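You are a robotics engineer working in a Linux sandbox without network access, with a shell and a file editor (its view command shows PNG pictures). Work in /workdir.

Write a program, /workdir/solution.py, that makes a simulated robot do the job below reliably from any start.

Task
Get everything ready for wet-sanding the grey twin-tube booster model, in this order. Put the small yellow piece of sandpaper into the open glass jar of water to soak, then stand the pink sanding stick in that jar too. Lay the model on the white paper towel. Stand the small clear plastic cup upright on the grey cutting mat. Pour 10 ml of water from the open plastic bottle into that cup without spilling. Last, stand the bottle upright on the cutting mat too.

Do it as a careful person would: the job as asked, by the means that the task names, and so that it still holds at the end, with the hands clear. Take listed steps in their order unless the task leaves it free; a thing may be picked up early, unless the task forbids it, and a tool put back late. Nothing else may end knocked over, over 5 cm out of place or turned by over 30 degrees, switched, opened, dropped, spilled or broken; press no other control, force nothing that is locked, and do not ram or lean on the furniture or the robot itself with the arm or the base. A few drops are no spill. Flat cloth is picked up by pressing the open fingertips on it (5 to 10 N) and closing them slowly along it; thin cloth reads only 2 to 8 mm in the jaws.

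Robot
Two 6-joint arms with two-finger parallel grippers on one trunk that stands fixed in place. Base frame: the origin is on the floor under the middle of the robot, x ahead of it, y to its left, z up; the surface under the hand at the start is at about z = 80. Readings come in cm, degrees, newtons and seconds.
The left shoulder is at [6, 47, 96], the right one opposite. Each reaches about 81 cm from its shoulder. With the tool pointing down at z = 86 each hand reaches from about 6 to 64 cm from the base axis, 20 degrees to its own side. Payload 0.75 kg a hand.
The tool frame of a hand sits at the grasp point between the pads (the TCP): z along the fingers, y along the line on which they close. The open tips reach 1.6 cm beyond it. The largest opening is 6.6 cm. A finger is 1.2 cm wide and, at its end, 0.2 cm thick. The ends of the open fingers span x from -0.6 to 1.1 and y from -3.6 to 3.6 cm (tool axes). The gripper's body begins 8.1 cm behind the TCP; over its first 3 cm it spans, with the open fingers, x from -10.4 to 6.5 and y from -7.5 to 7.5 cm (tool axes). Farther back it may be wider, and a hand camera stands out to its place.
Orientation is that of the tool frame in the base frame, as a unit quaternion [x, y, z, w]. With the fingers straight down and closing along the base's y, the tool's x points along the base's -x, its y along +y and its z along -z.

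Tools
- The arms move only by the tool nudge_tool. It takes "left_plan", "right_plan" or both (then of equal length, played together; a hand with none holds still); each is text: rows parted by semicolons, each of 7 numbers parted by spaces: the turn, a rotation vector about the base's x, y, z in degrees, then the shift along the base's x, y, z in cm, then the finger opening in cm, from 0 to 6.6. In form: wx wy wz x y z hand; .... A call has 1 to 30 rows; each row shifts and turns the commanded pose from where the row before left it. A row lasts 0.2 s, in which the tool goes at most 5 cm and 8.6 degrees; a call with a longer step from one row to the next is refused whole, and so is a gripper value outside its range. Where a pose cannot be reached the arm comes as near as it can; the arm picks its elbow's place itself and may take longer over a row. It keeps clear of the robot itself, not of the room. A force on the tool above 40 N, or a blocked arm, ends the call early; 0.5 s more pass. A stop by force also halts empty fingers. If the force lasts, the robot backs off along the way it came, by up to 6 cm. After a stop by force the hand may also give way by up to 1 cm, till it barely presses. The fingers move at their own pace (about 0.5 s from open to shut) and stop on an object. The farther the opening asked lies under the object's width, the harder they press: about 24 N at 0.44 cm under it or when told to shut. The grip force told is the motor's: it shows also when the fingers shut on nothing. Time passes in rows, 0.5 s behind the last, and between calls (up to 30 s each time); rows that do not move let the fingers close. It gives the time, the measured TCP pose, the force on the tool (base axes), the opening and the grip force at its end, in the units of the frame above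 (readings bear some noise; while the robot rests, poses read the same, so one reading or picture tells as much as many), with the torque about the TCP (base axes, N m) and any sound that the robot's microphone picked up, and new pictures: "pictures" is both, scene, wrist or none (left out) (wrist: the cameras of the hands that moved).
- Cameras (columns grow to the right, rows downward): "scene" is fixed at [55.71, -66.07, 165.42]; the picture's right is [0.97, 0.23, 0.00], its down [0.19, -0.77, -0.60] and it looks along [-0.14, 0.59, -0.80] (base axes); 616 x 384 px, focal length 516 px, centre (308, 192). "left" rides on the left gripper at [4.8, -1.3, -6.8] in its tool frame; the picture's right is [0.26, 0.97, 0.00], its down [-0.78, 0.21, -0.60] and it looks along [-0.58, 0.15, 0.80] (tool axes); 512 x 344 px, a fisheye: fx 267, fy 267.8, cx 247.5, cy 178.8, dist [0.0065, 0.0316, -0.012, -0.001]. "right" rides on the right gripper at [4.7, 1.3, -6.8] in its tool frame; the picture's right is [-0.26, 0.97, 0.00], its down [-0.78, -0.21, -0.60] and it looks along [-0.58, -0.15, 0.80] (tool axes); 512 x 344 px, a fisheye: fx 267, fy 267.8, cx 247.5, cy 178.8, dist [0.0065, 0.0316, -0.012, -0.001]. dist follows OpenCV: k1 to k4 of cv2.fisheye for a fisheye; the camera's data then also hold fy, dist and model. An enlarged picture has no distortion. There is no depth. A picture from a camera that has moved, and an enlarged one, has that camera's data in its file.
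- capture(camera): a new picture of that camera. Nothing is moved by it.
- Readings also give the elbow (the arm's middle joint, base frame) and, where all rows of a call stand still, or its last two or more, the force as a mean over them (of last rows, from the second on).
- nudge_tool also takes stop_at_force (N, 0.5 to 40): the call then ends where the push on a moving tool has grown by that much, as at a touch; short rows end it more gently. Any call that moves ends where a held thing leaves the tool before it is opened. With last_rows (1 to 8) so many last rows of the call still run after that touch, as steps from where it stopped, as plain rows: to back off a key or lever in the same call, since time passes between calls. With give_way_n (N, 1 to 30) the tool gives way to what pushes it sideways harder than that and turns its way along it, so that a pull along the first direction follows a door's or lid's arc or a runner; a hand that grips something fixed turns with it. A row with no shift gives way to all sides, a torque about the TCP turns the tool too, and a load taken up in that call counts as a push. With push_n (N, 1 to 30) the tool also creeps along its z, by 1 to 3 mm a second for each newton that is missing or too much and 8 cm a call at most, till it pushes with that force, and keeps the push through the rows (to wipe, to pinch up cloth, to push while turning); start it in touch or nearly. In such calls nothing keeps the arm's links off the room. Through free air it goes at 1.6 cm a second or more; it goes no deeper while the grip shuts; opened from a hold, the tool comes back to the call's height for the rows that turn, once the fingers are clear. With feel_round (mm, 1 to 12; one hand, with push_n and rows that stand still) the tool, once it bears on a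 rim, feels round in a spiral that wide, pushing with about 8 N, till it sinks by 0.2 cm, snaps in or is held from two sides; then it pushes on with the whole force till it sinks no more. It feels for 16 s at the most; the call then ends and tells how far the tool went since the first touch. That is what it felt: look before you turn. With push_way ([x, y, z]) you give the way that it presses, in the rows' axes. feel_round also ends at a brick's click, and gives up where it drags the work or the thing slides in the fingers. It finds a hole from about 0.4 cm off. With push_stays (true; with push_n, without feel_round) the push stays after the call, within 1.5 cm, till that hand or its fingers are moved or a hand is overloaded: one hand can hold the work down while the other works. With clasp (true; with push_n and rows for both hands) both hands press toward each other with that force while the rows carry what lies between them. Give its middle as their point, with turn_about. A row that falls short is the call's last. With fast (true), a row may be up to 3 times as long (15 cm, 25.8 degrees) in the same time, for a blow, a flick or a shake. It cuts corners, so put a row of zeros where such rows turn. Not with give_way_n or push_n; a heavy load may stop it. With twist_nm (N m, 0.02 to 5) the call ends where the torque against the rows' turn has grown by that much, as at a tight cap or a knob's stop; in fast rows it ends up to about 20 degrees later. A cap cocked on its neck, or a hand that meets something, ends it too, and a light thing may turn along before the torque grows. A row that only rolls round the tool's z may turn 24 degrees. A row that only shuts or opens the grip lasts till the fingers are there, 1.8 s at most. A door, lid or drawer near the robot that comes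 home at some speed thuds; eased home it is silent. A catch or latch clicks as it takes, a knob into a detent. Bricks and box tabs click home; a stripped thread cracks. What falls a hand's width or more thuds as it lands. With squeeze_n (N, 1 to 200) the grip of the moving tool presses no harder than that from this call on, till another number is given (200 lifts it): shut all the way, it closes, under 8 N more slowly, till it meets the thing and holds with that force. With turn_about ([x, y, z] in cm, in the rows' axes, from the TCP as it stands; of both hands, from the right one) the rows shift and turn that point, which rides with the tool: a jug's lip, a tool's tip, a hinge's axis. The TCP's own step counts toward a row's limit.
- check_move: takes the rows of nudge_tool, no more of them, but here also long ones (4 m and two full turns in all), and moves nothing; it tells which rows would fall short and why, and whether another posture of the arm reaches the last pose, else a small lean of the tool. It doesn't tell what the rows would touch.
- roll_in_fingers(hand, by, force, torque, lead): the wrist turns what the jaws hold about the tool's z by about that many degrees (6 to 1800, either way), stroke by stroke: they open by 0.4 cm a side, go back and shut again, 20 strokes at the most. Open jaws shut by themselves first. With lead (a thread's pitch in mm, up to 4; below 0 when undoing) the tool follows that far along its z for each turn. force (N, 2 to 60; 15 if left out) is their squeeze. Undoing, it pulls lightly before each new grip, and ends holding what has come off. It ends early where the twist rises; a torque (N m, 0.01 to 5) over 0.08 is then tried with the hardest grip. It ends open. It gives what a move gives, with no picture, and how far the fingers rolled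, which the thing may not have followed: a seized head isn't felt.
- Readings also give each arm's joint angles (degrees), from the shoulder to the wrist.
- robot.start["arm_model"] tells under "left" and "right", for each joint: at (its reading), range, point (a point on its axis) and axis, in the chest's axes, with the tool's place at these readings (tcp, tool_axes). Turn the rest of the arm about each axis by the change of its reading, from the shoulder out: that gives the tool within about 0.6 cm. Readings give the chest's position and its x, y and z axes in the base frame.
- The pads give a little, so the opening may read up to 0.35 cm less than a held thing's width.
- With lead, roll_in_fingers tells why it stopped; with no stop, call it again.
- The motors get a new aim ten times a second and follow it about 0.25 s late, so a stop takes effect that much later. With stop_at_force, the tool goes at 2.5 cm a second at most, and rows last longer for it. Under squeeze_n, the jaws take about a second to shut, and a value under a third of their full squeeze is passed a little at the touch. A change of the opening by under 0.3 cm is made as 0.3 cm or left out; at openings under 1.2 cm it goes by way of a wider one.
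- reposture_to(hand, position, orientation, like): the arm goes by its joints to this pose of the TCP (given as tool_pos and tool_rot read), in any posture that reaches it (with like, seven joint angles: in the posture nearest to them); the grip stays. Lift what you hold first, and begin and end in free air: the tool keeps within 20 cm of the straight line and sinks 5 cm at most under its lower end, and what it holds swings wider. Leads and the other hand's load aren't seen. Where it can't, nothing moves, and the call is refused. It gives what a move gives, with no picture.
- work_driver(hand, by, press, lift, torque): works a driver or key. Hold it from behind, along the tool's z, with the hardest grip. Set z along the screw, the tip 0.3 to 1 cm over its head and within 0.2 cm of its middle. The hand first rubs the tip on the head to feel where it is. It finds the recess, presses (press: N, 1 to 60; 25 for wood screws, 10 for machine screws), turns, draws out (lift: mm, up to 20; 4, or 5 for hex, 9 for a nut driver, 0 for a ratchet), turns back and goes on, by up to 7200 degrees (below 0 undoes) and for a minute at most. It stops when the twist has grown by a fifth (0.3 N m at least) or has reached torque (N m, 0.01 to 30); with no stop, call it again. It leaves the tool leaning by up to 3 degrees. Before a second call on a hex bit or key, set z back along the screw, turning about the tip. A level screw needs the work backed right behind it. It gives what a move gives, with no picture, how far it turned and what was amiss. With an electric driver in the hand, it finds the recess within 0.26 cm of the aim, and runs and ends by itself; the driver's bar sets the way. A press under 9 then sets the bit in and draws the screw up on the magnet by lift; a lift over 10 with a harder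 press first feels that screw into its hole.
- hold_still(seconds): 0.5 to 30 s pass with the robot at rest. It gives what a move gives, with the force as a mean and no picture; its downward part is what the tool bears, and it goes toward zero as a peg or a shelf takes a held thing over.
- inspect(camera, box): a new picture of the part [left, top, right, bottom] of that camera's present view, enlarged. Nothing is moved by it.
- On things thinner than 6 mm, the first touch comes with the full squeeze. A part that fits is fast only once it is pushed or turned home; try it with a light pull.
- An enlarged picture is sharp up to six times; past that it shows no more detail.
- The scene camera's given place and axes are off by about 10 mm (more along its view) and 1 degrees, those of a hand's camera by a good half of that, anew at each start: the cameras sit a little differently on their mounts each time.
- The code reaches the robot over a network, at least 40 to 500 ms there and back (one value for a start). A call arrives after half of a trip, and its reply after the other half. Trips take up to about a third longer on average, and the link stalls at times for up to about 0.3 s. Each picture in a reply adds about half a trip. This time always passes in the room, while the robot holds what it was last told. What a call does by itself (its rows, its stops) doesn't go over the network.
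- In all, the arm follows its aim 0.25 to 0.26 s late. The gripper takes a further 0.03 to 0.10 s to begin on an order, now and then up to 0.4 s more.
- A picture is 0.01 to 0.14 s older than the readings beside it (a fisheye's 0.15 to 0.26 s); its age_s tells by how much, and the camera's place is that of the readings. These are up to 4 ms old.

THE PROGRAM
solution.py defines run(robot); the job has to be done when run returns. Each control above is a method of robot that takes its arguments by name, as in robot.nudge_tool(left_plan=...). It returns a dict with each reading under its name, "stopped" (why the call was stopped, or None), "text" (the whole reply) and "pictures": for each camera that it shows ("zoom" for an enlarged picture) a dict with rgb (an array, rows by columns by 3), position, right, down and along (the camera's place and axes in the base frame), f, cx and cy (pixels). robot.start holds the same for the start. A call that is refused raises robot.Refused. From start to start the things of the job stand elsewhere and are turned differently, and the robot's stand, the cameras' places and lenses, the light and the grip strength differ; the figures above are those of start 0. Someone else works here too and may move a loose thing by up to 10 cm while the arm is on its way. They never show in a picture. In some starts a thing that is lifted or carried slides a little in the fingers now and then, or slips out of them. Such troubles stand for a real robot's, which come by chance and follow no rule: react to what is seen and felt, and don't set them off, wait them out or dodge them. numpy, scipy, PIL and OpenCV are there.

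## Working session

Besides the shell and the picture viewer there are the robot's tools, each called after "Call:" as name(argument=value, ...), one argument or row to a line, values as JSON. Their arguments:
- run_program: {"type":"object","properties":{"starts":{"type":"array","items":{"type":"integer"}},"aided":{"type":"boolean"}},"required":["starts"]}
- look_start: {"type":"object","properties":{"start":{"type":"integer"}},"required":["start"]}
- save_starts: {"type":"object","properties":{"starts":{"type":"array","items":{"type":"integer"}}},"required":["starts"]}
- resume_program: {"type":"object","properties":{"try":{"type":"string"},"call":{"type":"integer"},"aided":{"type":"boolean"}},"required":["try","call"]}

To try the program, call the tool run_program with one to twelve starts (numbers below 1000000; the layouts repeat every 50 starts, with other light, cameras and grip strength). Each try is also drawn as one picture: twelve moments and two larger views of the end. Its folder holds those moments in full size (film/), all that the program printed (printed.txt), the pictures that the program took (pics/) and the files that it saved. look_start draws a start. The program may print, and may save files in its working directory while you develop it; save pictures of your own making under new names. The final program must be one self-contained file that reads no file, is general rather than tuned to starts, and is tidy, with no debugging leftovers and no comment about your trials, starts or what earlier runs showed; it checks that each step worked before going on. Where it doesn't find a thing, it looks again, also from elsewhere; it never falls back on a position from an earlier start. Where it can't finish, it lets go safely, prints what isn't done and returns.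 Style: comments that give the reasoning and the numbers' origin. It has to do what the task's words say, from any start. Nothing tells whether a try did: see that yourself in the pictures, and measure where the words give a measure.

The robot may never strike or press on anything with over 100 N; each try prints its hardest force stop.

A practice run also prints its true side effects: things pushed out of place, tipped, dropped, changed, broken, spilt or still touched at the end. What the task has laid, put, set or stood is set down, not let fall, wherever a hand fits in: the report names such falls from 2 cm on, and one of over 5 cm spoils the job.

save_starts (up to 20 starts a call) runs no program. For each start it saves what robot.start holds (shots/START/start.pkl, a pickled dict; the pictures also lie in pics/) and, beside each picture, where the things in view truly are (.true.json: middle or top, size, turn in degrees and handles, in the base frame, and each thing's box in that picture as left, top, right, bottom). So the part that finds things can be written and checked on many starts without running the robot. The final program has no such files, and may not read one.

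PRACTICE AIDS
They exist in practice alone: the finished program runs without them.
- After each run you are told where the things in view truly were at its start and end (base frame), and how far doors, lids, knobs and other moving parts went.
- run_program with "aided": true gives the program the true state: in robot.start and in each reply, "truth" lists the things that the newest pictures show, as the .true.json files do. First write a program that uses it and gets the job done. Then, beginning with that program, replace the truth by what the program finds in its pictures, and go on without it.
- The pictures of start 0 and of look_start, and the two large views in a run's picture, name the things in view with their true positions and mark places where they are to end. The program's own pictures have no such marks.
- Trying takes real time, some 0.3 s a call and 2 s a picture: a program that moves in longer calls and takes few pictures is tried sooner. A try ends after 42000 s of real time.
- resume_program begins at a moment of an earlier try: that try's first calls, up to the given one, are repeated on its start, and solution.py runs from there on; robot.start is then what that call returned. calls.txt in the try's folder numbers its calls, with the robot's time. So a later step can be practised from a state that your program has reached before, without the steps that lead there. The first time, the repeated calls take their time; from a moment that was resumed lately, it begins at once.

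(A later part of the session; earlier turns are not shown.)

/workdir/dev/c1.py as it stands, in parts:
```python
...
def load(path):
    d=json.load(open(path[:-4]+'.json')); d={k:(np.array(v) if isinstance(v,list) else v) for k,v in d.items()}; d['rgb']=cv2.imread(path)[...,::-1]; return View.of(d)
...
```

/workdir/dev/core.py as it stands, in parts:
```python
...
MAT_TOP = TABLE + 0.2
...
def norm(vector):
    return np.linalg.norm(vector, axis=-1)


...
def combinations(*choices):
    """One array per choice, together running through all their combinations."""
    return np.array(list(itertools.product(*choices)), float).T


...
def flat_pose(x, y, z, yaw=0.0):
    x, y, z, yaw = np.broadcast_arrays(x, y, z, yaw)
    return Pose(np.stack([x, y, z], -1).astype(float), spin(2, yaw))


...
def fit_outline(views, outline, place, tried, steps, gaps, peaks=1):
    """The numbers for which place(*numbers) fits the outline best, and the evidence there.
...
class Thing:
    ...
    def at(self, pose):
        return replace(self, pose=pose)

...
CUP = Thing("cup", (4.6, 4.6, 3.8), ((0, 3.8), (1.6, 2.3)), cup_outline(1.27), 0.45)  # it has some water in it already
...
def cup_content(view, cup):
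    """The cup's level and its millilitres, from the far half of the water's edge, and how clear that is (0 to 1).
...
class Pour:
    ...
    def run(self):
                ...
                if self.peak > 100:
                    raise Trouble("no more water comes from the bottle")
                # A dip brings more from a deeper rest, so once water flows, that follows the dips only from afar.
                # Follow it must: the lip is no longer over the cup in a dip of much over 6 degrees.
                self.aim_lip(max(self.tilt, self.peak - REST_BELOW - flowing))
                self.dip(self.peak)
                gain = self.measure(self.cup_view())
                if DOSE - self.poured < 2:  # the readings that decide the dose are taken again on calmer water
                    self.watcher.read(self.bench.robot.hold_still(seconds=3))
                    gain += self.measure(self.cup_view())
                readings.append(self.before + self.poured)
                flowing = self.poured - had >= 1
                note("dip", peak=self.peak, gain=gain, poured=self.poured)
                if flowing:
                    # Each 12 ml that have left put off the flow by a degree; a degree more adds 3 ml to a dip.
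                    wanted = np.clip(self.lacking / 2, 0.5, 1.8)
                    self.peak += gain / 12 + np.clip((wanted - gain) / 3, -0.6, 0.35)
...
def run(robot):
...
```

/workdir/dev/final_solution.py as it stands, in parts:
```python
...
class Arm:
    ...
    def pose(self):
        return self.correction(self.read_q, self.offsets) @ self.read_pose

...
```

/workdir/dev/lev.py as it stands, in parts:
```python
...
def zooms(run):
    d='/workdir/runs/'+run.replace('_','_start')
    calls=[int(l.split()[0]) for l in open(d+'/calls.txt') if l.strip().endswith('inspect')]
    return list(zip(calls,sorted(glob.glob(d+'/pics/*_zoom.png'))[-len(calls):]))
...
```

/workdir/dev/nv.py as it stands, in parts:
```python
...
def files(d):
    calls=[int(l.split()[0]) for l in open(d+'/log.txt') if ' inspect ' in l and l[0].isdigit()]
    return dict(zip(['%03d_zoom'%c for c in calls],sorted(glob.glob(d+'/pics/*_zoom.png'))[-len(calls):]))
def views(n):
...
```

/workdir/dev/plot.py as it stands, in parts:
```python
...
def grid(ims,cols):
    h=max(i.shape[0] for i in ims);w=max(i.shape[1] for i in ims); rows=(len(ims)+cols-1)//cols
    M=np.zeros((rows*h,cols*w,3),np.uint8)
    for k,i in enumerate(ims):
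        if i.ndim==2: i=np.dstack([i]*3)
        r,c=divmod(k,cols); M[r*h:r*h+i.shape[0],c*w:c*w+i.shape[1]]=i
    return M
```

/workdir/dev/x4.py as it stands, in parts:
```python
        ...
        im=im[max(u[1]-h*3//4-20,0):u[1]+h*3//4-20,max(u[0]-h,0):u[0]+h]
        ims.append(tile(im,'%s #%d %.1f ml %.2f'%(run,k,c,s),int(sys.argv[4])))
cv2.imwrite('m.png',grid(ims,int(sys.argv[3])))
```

```bash
cd /workdir/dev; export OMP_NUM_THREADS=1; cat c1.py | head -30; cat > t1.py <<'E'
from lev import *
Z=zooms(sys.argv[1])
for c,p in Z[-60:]:
    v=load(p); print(c,os.path.basename(p),v.pose.p.round(1),v.focal.round(0),v.pose.R[:,2].round(2))
E
python3 t1.py 052_39
```

```text
"""calibration pictures of a run, offline"""
from harness import *
import json,sys,core
def load(path):
    d=json.load(open(path[:-4]+'.json')); d={k:(np.array(v) if isinstance(v,list) else v) for k,v in d.items()}; d['rgb']=cv2.imread(path)[...,::-1]; return View.of(d)
def pics(run):
    d='/workdir/runs/'+run.replace('_','_start')+'/pics/'
    start=[load(d+f'000_{c}.png') for c in ('scene','left','right')]
    return start,[load(p) for side in ('left','right') for p in sorted(glob.glob(d+f'*_{side}.png'))[1:7]]
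if __name__=='__main__':
  for run in sys.argv[1].split(','):
    start,looks=pics(run); mat=find_mat(start); print(run,mat.p,azimuth(mat.R[:,0]))
    for k,view in enumerate(looks):
        level = unit(np.cross(mat.p - view.pose.p, UP)); o=[]
        for nod in (0,-3,3,-6,6):
            nodded = replace(view, pose=Pose(view.pose.p, turn(nod * level) @ view.pose.R))
            s=sight_mat(nodded, match_mat(nodded, mat, 10, range(-9, 10, 3))); o.append('%4d %.2f'%(len(s.points),s.share))
            if s.good: break
        print(k,' | '.join(o))
245 284_zoom.png [ 51.1 -16.2 100.4] [1072. 1072.] [ 0.25  0.08 -0.96]
247 286_zoom.png [ 51.1 -16.2 100.4] [352. 352.] [ 0.25  0.08 -0.96]
249 288_zoom.png [ 51.1 -16.2 100.4] [1072. 1072.] [ 0.25  0.08 -0.96]
251 290_zoom.png [ 51.1 -16.2 100.4] [364. 364.] [ 0.25  0.08 -0.96]
253 292_zoom.png [ 51.1 -16.2 100.4] [1072. 1072.] [ 0.25  0.08 -0.97]
254 293_zoom.png [ 51.1 -16.2 100.4] [364. 364.] [ 0.25  0.08 -0.97]
256 295_zoom.png [ 51.1 -16.2 100.3] [1072. 1072.] [ 0.25  0.08 -0.97]
258 297_zoom.png [ 51.1 -16.2 100.3] [395. 395.] [ 0.25  0.08 -0.97]
260 300_zoom.png [ 51.1 -16.2 100.3] [1072. 1072.] [ 0.25  0.08 -0.97]
261 301_zoom.png [ 51.1 -16.2 100.3] [408. 408.] [ 0.25  0.08 -0.97]
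263 303_zoom.png [ 51.1 -16.2 100.3] [1072. 1072.] [ 0.25  0.08 -0.97]
265 305_zoom.png [ 51.1 -16.2 100.3] [422. 422.] [ 0.25  0.08 -0.97]
267 307_zoom.png [ 51.1 -16.2 100.3] [1072. 1072.] [ 0.25  0.08 -0.97]
268 308_zoom.png [ 51.1 -16.2 100.3] [429. 429.] [ 0.25  0.08 -0.97]
270 310_zoom.png [ 51.1 -16.2 100.2] [1072. 1072.] [ 0.25  0.08 -0.97]
272 312_zoom.png [ 51.1 -16.2 100.2] [447. 447.] [ 0.25  0.08 -0.97]
274 314_zoom.png [ 51.1 -16.2 100.2] [1072. 1072.] [ 0.25  0.08 -0.97]
275 315_zoom.png [ 51.1 -16.2 100.2] [463. 463.] [ 0.25  0.08 -0.97]
277 317_zoom.png [ 51.1 -16.2 100.2] [1072. 1072.] [ 0.25  0.08 -0.97]
279 320_zoom.png [ 51.1 -16.2 100.2] [460. 460.] [ 0.25  0.08 -0.97]
281 322_zoom.png [ 51.1 -16.2 100.2] [1072. 1072.] [ 0.25  0.08 -0.97]
282 323_zoom.png [ 51.1 -16.2 100.2] [462. 462.] [ 0.25  0.08 -0.97]
284 325_zoom.png [ 51.1 -16.2 100.2] [1072. 1072.] [ 0.25  0.08 -0.97]
286 327_zoom.png [ 51.1 -16.2 100.2] [474. 474.] [ 0.25  0.08 -0.97]
288 329_zoom.png [ 51.1 -16.2 100.2] [1072. 1072.] [ 0.25  0.08 -0.97]
289 330_zoom.png [ 51.1 -16.2 100.2] [488. 488.] [ 0.25  0.08 -0.97]
291 332_zoom.png [ 51.1 -16.2 100.2] [1072. 1072.] [ 0.25  0.08 -0.97]
293 334_zoom.png [ 51.1 -16.2 100.2] [500. 500.] [ 0.25  0.08 -0.97]
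295 336_zoom.png [ 51.1 -16.2 100.2] [1072. 1072.] [ 0.25  0.08 -0.97]
296 337_zoom.png [ 51.1 -16.2 100.2] [512. 512.] [ 0.25  0.08 -0.97]
298 339_zoom.png [ 51.1 -16.2 100.1] [1072. 1072.] [ 0.25  0.08 -0.97]
300 342_zoom.png [ 51.1 -16.2 100.1] [518. 518.] [ 0.25  0.08 -0.97]
302 344_zoom.png [ 51.1 -16.2 100.1] [1072. 1072.] [ 0.25  0.08 -0.97]
303 345_zoom.png [ 51.1 -16.2 100.1] [518. 518.] [ 0.25  0.08 -0.97]
305 347_zoom.png [ 51.1 -16.2 100.1] [1072. 1072.] [ 0.25  0.08 -0.97]
307 349_zoom.png [ 51.1 -16.2 100.1] [528. 528.] [ 0.25  0.08 -0.97]
309 351_zoom.png [ 51.1 -16.2 100.1] [1072. 1072.] [ 0.25  0.08 -0.97]
310 352_zoom.png [ 51.1 -16.2 100.1] [528. 528.] [ 0.25  0.08 -0.97]
312 354_zoom.png [ 51.1 -16.2 100.1] [1072. 1072.] [ 0.25  0.08 -0.97]
314 356_zoom.png [ 51.1 -16.2 100.1] [512. 512.] [ 0.25  0.08 -0.97]
316 358_zoom.png [ 51.1 -16.2 100.1] [1072. 1072.] [ 0.25  0.08 -0.97]
317 359_zoom.png [ 51.1 -16.2 100.1] [498. 498.] [ 0.25  0.08 -0.97]
319 361_zoom.png [ 51.1 -16.2 100.1] [1072. 1072.] [ 0.25  0.08 -0.97]
320 362_zoom.png [ 51.1 -16.2 100.1] [484. 484.] [ 0.25  0.08 -0.97]
322 365_zoom.png [ 51.1 -16.2 100.1] [1072. 1072.] [ 0.25  0.08 -0.97]
324 367_zoom.png [ 51.1 -16.2 100.1] [996. 996.] [ 0.25  0.08 -0.97]
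325 368_zoom.png [ 51.1 -16.2 100.1] [425. 425.] [ 0.25  0.08 -0.97]
327 370_zoom.png [ 51.1 -16.2 100.1] [996. 996.] [ 0.25  0.08 -0.97]
329 372_zoom.png [ 51.1 -16.2 100.1] [996. 996.] [ 0.25  0.08 -0.97]
330 373_zoom.png [ 51.1 -16.2 100.1] [422. 422.] [ 0.25  0.08 -0.97]
332 375_zoom.png [ 51.1 -16.2 100.1] [996. 996.] [ 0.25  0.08 -0.97]
334 377_zoom.png [ 51.1 -16.2 100.1] [996. 996.] [ 0.25  0.08 -0.97]
340 384_zoom.png [ 65.6 -79.  148.7] [1981. 1981.] [-0.25  0.74 -0.63]
341 385_zoom.png [51.7  9.  87.9] [296. 296.] [ 0.56 -0.71  0.43]
342 386_zoom.png [ 65.6 -79.  148.7] [1184. 1184.] [-0.25  0.74 -0.63]
348 392_zoom.png [ 65.6 -79.  148.7] [1130. 1130.] [-0.25  0.74 -0.63]
349 393_zoom.png [ 65.6 -79.  148.7] [1283. 1283.] [-0.25  0.74 -0.63]
350 394_zoom.png [ 65.6 -79.  148.7] [1343. 1343.] [-0.25  0.74 -0.63]
351 395_zoom.png [ 65.6 -79.  148.7] [1082. 1082.] [-0.25  0.74 -0.63]
352 396_zoom.png [ 65.6 -79.  148.7] [1124. 1124.] [-0.25  0.74 -0.63]
```

```bash
cd /workdir/dev; export OMP_NUM_THREADS=1; cat > lev.py <<'E'
"""levels in the cup close-ups of an unaided run: the close-ups that follow the dips"""
from c1 import *
from plot import grid
from collections import Counter
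def zooms(run):
    d='/workdir/runs/'+run.replace('_','_start')
    L=[l.split() for l in open(d+'/calls.txt') if l.strip()]
    calls=[(int(l[0]),L[k-1][-1]) for k,l in enumerate(L) if l[-1]=='inspect']
    return list(zip(calls,sorted(glob.glob(d+'/pics/*_zoom.png'))[-len(calls):]))
def levels(run):
    Z=zooms(run); V=[(c,prev,load(p)) for (c,prev),p in Z]
    still=[k for k,(c,prev,v) in enumerate(V) if prev=='hold_still' and v.pose.p[2]<125 and v.focal[0]>600]
    last=V[still[-1]][2]
    S=[(c,prev,v) for c,prev,v in V if norm(v.pose.p-last.pose.p)<1.0 and abs(v.focal[0]/last.focal[0]-1)<.15 and v.pose.R[:,2]@last.pose.R[:,2]>0.999]
    h,w=last.rgb.shape[:2]
    ray=last.pose.R@np.array([(w/2-last.centre[0])/last.focal[0],(h/2-last.centre[1])/last.focal[1],1]) if hasattr(last,'centre') else last.pose.R[:,2]
    mid=last.pose.p+ray*(MAT_TOP+2-last.pose.p[2])/ray[2]
    place=lambda a,b:flat_pose(a,b,MAT_TOP)
    xy,sure=fit_outline([S[0][2]],CUP.outline,place,combinations(np.arange(mid[0]-3,mid[0]+3,.3),np.arange(mid[1]-3,mid[1]+3,.3)).T,(1,1),(.3,.15,.07))
    cup=CUP.at(place(*xy))
    return cup,sure,[(c,prev,v,*cup_content(v,cup)) for c,prev,v in S]
if __name__=='__main__':
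    cup,sure,L=levels(sys.argv[1]); print(cup.pose.p,sure)
    print(' '.join('%d%s:%.1f(%.2f)'%(c,'s'*(prev=='hold_still'),ml,cl) for c,prev,v,lv,ml,cl in L))
    ims=[]
    for c,prev,v,lv,ml,cl in L[:1]+L[-11:]:
        im=np.ascontiguousarray(np.clip(v.rgb,0,255).astype(np.uint8)[...,::-1]); im=cv2.resize(im,(330,330),interpolation=cv2.INTER_AREA); cv2.putText(im,'%d %.1f ml'%(c,ml),(4,16),0,.55,(0,0,255),2); ims.append(im)
    cv2.imwrite('m.png',grid(ims,4))
E
grep -n "class View" -A25 core.py | head -50; python3 lev.py 052_39
```

```text
148:class View:
149-    """A picture with its lens and the camera's pose (x right, y down, z along)."""
150-    rgb: np.ndarray
151-    pose: Pose
152-    focal: np.ndarray
153-    centre: np.ndarray
154-    fisheye: np.ndarray = None
155-
156-    @classmethod
157-    def of(cls, picture):
158-        axes = np.stack([picture[k] for k in ("right", "down", "along")], 1)
159-        pose = Pose(np.array(picture["position"], float), Rotation.from_matrix(axes).as_matrix())
160-        focal = np.array([picture["f"], picture.get("fy", picture["f"])])
161-        return cls(picture["rgb"].astype(np.float32), pose, focal,
162-                   np.array([picture["cx"], picture["cy"]]),
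163-                   picture["dist"] if picture.get("model") == "fisheye" else None)
164-
165-    @property
166-    def grey(self):
167-        return cv2.cvtColor(self.rgb, cv2.COLOR_RGB2GRAY)
168-
169-    def pixel(self, points):
170-        return self.project((points - self.pose.p) @ self.pose.R)
171-
172-    def project(self, local):
173-        across, depth = local[..., :2], local[..., 2:]
[54.79 -6.07 80.2 ] 0.39842979796230793
220:9.0(0.79) 221:9.0(0.79) 225:9.5(0.87) 229:9.5(0.81) 233:9.7(0.85) 237:9.9(0.81) 241:10.0(0.83) 245:9.5(0.74) 249:9.7(0.82) 253:9.7(0.83) 256:9.8(0.82) 260:9.7(0.76) 263:9.7(0.75) 267:9.9(0.77) 270:9.8(0.75) 274:9.9(0.73) 277:10.1(0.76) 281:10.1(0.73) 284:10.0(0.70) 288:10.1(0.76) 291:10.2(0.75) 295:10.1(0.74) 298:10.0(0.73) 302:10.1(0.75) 305:10.1(0.73) 309:10.1(0.72) 312:10.2(0.77) 316:10.9(0.72) 319:18.4(0.65) 322:21.1(0.66) 324s:20.1(0.61) 327:20.6(0.63) 329s:20.4(0.63) 332:25.1(0.62) 334s:24.2(0.63)
```

View /workdir/dev/m.png

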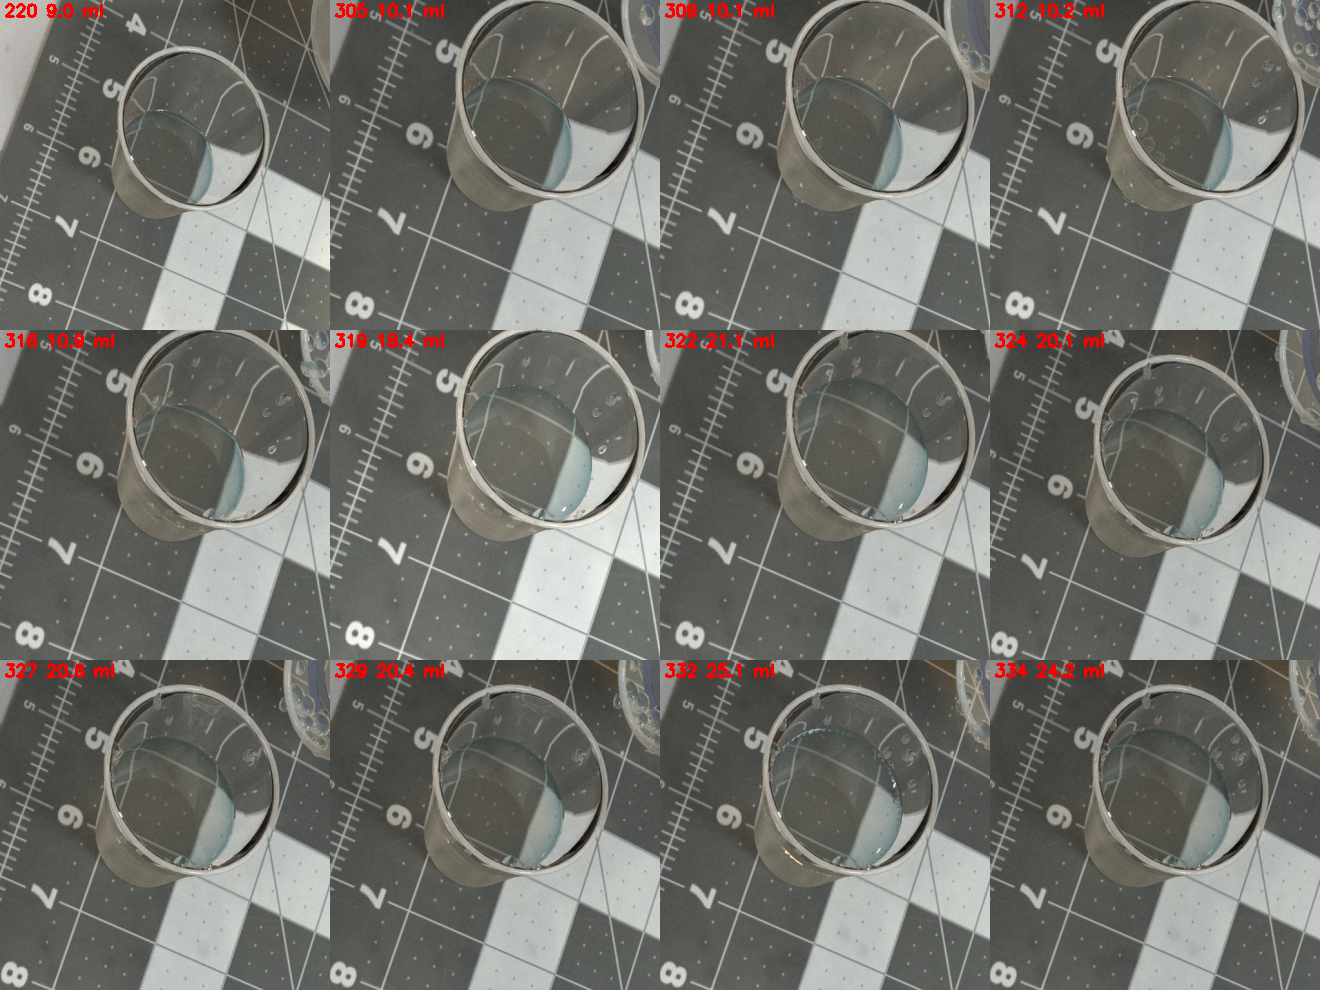

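```bash
cd /workdir/dev; export OMP_NUM_THREADS=1; cat y6.py; python3 y6.py 40 | tail -70; for s in 40 41 42 43; do python3 lev.py 052_$s | tr ' ' '\n' | tail -14 | tr '\n' ' '; echo; done
```

```text
import re,glob,sys,numpy as np
for f in sorted(glob.glob('/workdir/runs/0*_start*/log.txt')):
    run=f.split('/')[3]
    if int(run[:3])<int(sys.argv[1]): continue
    segs=[];cur=None
    for l in open(f):
        m=re.search(r'# level.*content=([\d.]+).*tilt=([\d.]+)',l)
        if m:
            if float(m[2])==0: cur=dict(c0=float(m[1]),d=[]); segs.append(cur)
            last=(float(m[1]),float(m[2]))
        m=re.search(r'# dip peak=([\d.]+) gain=([-\d.]+) poured=([-\d.]+)',l)
        if m and cur is not None: cur['d'].append((float(m[1]),float(m[2]),float(m[3]),last[1]))
    for s in segs:
        if not s['d']: continue
        d=np.array(s['d']); 
        k=next((i for i in range(len(d)) if d[i,1]>0.45 and d[i,0]>75),len(d))
        pre=d[max(k-4,0):k]
        print(run,'c0 %.1f'%s['c0'],'first %.1f'%d[0,1],'dry max %.2f'%(np.abs(d[1:max(k-3,2),1]).max() if len(d)>1 else 0),'drift %.1f'%(d[k-4,2] if k>=4 else 0),'|',' '.join('%.1f'%g for g in pre[:,1]),'| %.1f:'%(d[k,0] if k<len(d) else 0),' '.join('%.1f'%g for g in d[k:k+16,1]),'| end %.1f depth %.1f'%(d[-1,2],(d[k:,0]-d[k:,3]).max() if k<len(d) else 0))
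044_start101 c0 10.2 first 0.7 dry max 6.44 drift 0.0 |  | 88.6: 0.7 6.4 2.5 3.5 -1.6 -0.1 | end 11.4 depth 4.5
044_start101 c0 22.1 first -0.2 dry max 0.46 drift 11.4 | 0.4 0.3 -0.1 -0.3 | 0.0:  | end 11.3 depth 0.0
044_start101 c0 22.1 first -0.4 dry max 0.20 drift 11.5 | 0.1 0.1 0.1 -0.3 | 0.0:  | end 11.4 depth 0.0
044_start102 c0 10.2 first -0.2 dry max 0.08 drift 0.0 | -0.2 0.1 | 87.6: 2.4 1.4 1.5 1.2 2.0 2.4 1.1 0.2 1.6 | end 13.7 depth 4.7
044_start104 c0 10.2 first 0.1 dry max 0.37 drift 0.0 | 0.1 0.4 | 86.7: 3.6 2.0 0.2 1.0 2.0 2.5 0.7 2.9 | end 15.5 depth 4.1
044_start105 c0 10.2 first -0.1 dry max 0.03 drift 0.0 | -0.1 0.0 0.2 | 89.6: 1.8 0.4 1.1 2.8 1.4 1.0 1.8 1.4 2.4 | end 14.2 depth 6.0
044_start108 c0 10.0 first -0.3 dry max 0.66 drift 0.0 | -0.3 | 85.7: 0.7 0.5 4.2 1.7 2.0 1.9 -0.0 1.5 0.7 1.1 | end 14.1 depth 5.0
044_start113 c0 10.1 first 0.5 dry max 0.34 drift 0.0 |  | 81.4: 0.5 -0.3 -0.2 0.1 3.3 1.7 1.5 1.5 1.1 2.4 1.5 1.4 | end 14.5 depth 4.6
044_start117 c0 10.5 first 0.6 dry max 4.65 drift 0.0 |  | 88.6: 0.6 4.7 2.9 6.5 | end 14.7 depth 4.5
044_start119 c0 10.5 first -0.2 dry max 0.14 drift 0.0 | -0.2 0.1 | 89.6: 2.5 1.5 1.4 0.7 2.3 1.4 2.1 1.0 0.6 | end 13.4 depth 4.7
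044_start127 c0 10.2 first 0.2 dry max 1.66 drift 0.0 | 0.2 | 88.6: 1.7 1.9 2.5 1.6 2.1 1.4 0.8 1.0 0.3 | end 13.4 depth 5.3
044_start129 c0 10.2 first 0.4 dry max 0.07 drift 0.0 | 0.4 -0.1 | 86.7: 3.3 1.9 0.8 1.1 0.9 2.0 2.2 1.1 | end 13.8 depth 4.6
044_start132 c0 10.6 first -0.1 dry max 0.07 drift 0.0 | -0.1 0.1 | 86.7: 1.5 2.8 -0.7 2.0 1.1 1.5 2.6 1.7 -1.0 1.5 0.7 | end 13.9 depth 4.5
044_start133 c0 10.3 first 0.0 dry max 0.04 drift 0.0 | 0.0 0.0 | 88.6: 1.9 0.5 1.1 1.8 1.6 1.8 3.0 -0.8 3.1 | end 14.1 depth 4.9
045_start151 c0 10.3 first 0.1 dry max 0.38 drift -0.5 | 0.1 -0.0 0.0 0.0 | 86.6: 1.7 1.7 1.6 1.4 1.4 1.0 1.8 | end 10.2 depth 4.4
045_start155 c0 10.1 first 0.0 dry max 0.38 drift 0.1 | -0.1 0.0 -0.3 0.2 | 87.6: 1.7 2.5 1.3 1.8 0.4 -0.1 1.3 1.4 | end 10.3 depth 5.5
045_start156 c0 10.3 first 0.2 dry max 0.19 drift 0.4 | -0.0 0.0 -0.0 0.1 | 87.6: 2.5 2.6 1.0 1.4 0.2 0.5 0.9 | end 9.7 depth 5.0
045_start159 c0 10.2 first 0.0 dry max 0.17 drift 0.1 | 0.1 -0.0 -0.0 -0.1 | 88.6: 5.2 1.9 0.8 1.7 | end 9.6 depth 3.5
045_start161 c0 10.5 first 0.2 dry max 0.37 drift 0.3 | 0.0 0.1 -0.2 0.1 | 78.7: 0.5 -0.0 -0.1 0.0 -0.0 -0.0 1.8 0.6 2.2 1.9 -0.2 0.9 2.0 | end 9.6 depth 5.7
045_start163 c0 10.4 first -0.1 dry max 0.42 drift 0.3 | 0.0 0.1 -0.1 0.1 | 87.6: 1.4 3.3 1.2 0.5 1.4 1.1 | end 9.3 depth 5.2
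045_start164 c0 10.7 first 0.0 dry max 0.50 drift -0.0 | -0.0 0.0 -0.3 -0.0 | 87.6: 1.6 1.7 1.6 1.6 1.2 2.2 | end 9.5 depth 5.4
045_start172 c0 10.2 first -0.1 dry max 0.46 drift 0.3 | 0.3 -0.0 -0.0 0.0 | 88.6: 0.8 0.0 3.5 1.9 0.1 0.9 0.2 2.2 | end 9.9 depth 4.9
045_start174 c0 9.8 first 0.1 dry max 0.22 drift 0.0 | 0.0 0.2 -0.0 -0.0 | 84.5: 0.6 3.0 1.9 1.4 -0.3 2.2 0.7 | end 9.7 depth 5.0
045_start180 c0 10.4 first -0.2 dry max 0.31 drift 0.6 | 0.1 0.0 0.0 0.2 | 89.6: 2.6 1.7 1.3 1.0 -0.0 2.0 | end 9.5 depth 5.4
045_start181 c0 10.5 first 0.3 dry max 0.25 drift 0.1 | 0.1 -0.1 0.1 -0.1 | 86.6: 2.6 1.8 1.5 1.0 0.8 1.4 1.9 | end 11.1 depth 4.2
046_start102 c0 9.7 first -0.1 dry max 0.33 drift -0.3 | -0.0 0.0 -0.0 0.3 | 87.6: 2.1 1.0 2.6 1.8 0.5 0.8 0.5 | end 9.4 depth 5.0
046_start163 c0 10.1 first 0.1 dry max 0.44 drift 0.1 | 0.0 -0.0 -0.0 -0.0 | 87.6: 1.7 0.9 1.6 1.5 1.4 1.1 2.3 | end 10.4 depth 5.7
046_start179 c0 10.6 first -0.5 dry max 0.48 drift -0.5 | -0.0 -0.1 0.1 0.1 | 88.6: 3.1 1.8 1.8 1.0 2.9 | end 10.2 depth 3.8
046_start208 c0 10.2 first 0.4 dry max 0.27 drift 0.8 | -0.0 -0.3 0.0 0.0 | 84.5: 0.5 6.1 -0.5 0.4 3.2 | end 10.3 depth 4.5
046_start210 c0 10.2 first 0.4 dry max 0.37 drift 1.7 | 0.1 0.3 0.1 0.4 | 90.4: 1.3 -0.8 0.4 0.0 0.2 0.2 -0.0 0.2 0.2 -0.0 0.2 0.2 -0.1 0.1 -0.0 1.1 | end 5.1 depth 25.8
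046_start210 c0 14.7 first 0.5 dry max 0.05 drift 0.0 |  | 94.2: 0.5 -0.1 0.1 1.6 -0.8 1.9 -1.1 1.3 -0.8 0.8 1.4 | end 9.4 depth 6.3
046_start212 c0 10.3 first -0.4 dry max 0.67 drift -0.0 | -0.0 -0.4 0.0 0.0 | 85.5: 0.8 2.3 1.9 2.2 0.7 1.4 0.9 | end 9.9 depth 4.6
046_start214 c0 10.5 first 0.2 dry max 0.32 drift -0.4 | -0.3 -0.0 -0.0 0.4 | 88.6: 2.4 1.3 1.8 1.7 0.8 2.5 | end 10.4 depth 4.1
046_start222 c0 10.0 first 0.1 dry max 0.31 drift 0.7 | -0.0 -0.2 -0.0 0.1 | 87.6: 3.0 1.8 4.7 | end 10.1 depth 4.5
046_start226 c0 10.2 first -0.4 dry max 0.20 drift -0.3 | 0.0 -0.1 -0.0 -0.0 | 85.5: 0.5 2.7 0.7 1.0 1.4 1.7 1.1 1.2 | end 9.9 depth 4.6
046_start228 c0 10.2 first -0.1 dry max 0.24 drift 0.2 | 0.0 0.1 -0.0 0.3 | 86.6: 4.0 1.3 1.8 0.8 0.4 1.2 | end 9.8 depth 3.7
046_start231 c0 10.1 first -0.1 dry max 0.38 drift -0.0 | 0.0 0.4 0.0 -0.0 | 84.5: 1.2 1.8 0.9 3.0 0.2 0.4 2.5 | end 10.4 depth 4.6
046_start234 c0 10.2 first -0.0 dry max 0.37 drift -0.3 | 0.0 0.0 -0.0 0.1 | 89.6: 2.3 -1.0 1.7 1.1 0.6 1.6 1.1 1.8 1.9 | end 11.0 depth 6.1
047_start210 c0 10.3 first 0.4 dry max 0.27 drift -0.0 | -0.0 -0.0 -0.0 0.4 | 88.6: 3.7 1.0 1.6 -0.1 2.7 | end 9.3 depth 4.1
047_start250 c0 10.2 first -0.0 dry max 0.56 drift 0.0 | -0.0 -0.2 0.0 0.2 | 85.5: 3.0 1.8 1.8 0.3 1.3 1.6 | end 9.8 depth 5.1
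047_start253 c0 10.1 first -0.1 dry max 0.50 drift 0.1 | 0.1 -0.0 -0.1 0.1 | 89.6: 1.9 1.5 0.5 3.1 0.2 1.9 0.8 | end 10.0 depth 5.3
047_start257 c0 9.9 first 0.4 dry max 0.23 drift 0.0 | -0.0 0.0 -1.1 0.3 | 87.6: 1.9 -0.8 0.1 1.4 1.1 2.5 1.7 1.7 2.1 | end 10.6 depth 5.2
047_start265 c0 10.2 first 0.5 dry max 0.35 drift 0.3 | 0.3 -0.1 0.1 0.0 | 84.5: 2.5 0.2 -0.8 2.5 0.1 1.3 0.5 1.6 2.2 | end 10.1 depth 5.1
047_start266 c0 10.5 first -0.0 dry max 0.52 drift -0.0 | 0.0 -0.0 0.1 0.3 | 86.6: 0.9 2.2 0.7 1.4 2.0 0.2 1.5 1.0 | end 10.3 depth 4.8
047_start268 c0 10.1 first -0.0 dry max 0.25 drift 0.1 | 0.1 0.0 0.0 -0.1 | 86.6: 4.3 1.4 0.5 1.6 1.5 0.5 | end 9.7 depth 3.9
047_start270 c0 10.0 first -0.3 dry max 0.40 drift 0.1 | -0.0 -0.0 0.0 -0.0 | 87.6: 1.4 2.8 1.6 0.9 1.3 0.6 1.8 | end 10.3 depth 5.3
047_start275 c0 10.3 first 0.4 dry max 0.59 drift 0.3 | 0.1 -0.0 0.1 0.2 | 88.6: 3.6 -1.1 2.1 2.1 0.1 1.3 0.8 0.3 | end 9.5 depth 3.8
047_start277 c0 9.7 first 0.5 dry max 0.23 drift -0.0 | -0.0 0.0 0.0 0.0 | 89.6: 3.4 0.7 2.5 0.2 1.6 0.6 1.8 | end 10.8 depth 5.0
047_start283 c0 10.4 first 0.3 dry max 0.40 drift 0.1 | -0.0 0.0 -0.3 0.4 | 90.6: 3.6 1.6 1.9 0.7 -0.3 1.6 0.9 | end 10.0 depth 3.9
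050_start137 c0 10.1 first -0.2 dry max 0.22 drift 0.1 | -0.0 0.0 -0.0 0.1 | 85.5: 2.1 1.3 1.4 1.8 0.7 1.7 0.6 | end 9.8 depth 5.4
051_start187 c0 9.9 first -0.0 dry max 0.20 drift 0.1 | 0.1 -0.0 -0.0 0.2 | 85.5: 1.6 2.0 2.2 1.5 -0.2 1.5 1.4 | end 10.2 depth 5.2
051_start237 c0 10.0 first 0.5 dry max 0.18 drift 0.0 | -0.0 -0.0 -0.0 -0.5 | 89.6: 4.4 1.5 0.9 1.7 1.3 | end 9.4 depth 4.9
051_start257 c0 10.1 first -0.3 dry max 0.44 drift -0.1 | -0.1 0.1 0.0 0.2 | 86.6: 0.6 3.9 2.0 -0.1 1.9 1.9 | end 10.5 depth 4.6
051_start273 c0 10.3 first -0.1 dry max 0.48 drift -0.0 | -0.0 -0.0 -0.0 0.0 | 87.6: 0.6 5.6 1.6 0.9 0.7 | end 9.4 depth 4.5
051_start287 c0 10.3 first -0.3 dry max 0.32 drift 0.1 | 0.0 -0.1 -0.0 0.3 | 89.6: 3.9 2.3 1.2 -0.5 0.9 2.6 | end 10.7 depth 3.7
051_start87 c0 10.4 first 0.1 dry max 0.39 drift -0.1 | 0.0 0.0 -0.0 -0.1 | 86.6: 0.5 2.0 2.8 1.7 0.8 2.0 | end 9.7 depth 4.8
305:10.1(0.96) 308:10.1(0.96) 312:10.2(0.96) 315:12.7(0.93) 318:13.9(0.95) 321:15.7(0.95) 324:16.2(0.95) 327:17.6(0.93) 330:20.3(0.95) 332s:19.2(0.95) 335:19.2(0.95) 337s:19.2(0.95) 340:21.3(0.96) 342s:20.3(0.95) 
313:11.6(0.91) 316:13.5(0.91) 319:14.9(0.92) 322:14.4(0.92) 325:16.8(0.92) 328:17.4(0.92) 331:18.3(0.91) 333s:17.4(0.92) 336:19.2(0.92) 338s:18.3(0.93) 341:20.7(0.92) 343s:19.7(0.92) 346:22.0(0.92) 348s:21.0(0.92) 
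361:9.9(0.93) 364:10.1(0.93) 368:10.0(0.92) 371:10.1(0.91) 375:12.5(0.92) 378:14.2(0.93) 381:14.6(0.93) 384:13.9(0.92) 387:16.6(0.94) 390:17.6(0.93) 393:19.4(0.94) 395s:18.7(0.94) 398:21.1(0.94) 400s:20.3(0.94) 
357:10.4(0.95) 363:10.4(0.95) 366:10.3(0.95) 370:12.2(0.93) 373:13.3(0.91) 376:14.4(0.92) 379:17.4(0.92) 382:18.3(0.93) 384s:17.6(0.92) 387:18.0(0.92) 390:20.1(0.92) 392s:19.1(0.92) 395:22.2(0.90) 397s:21.1(0.90) 
```

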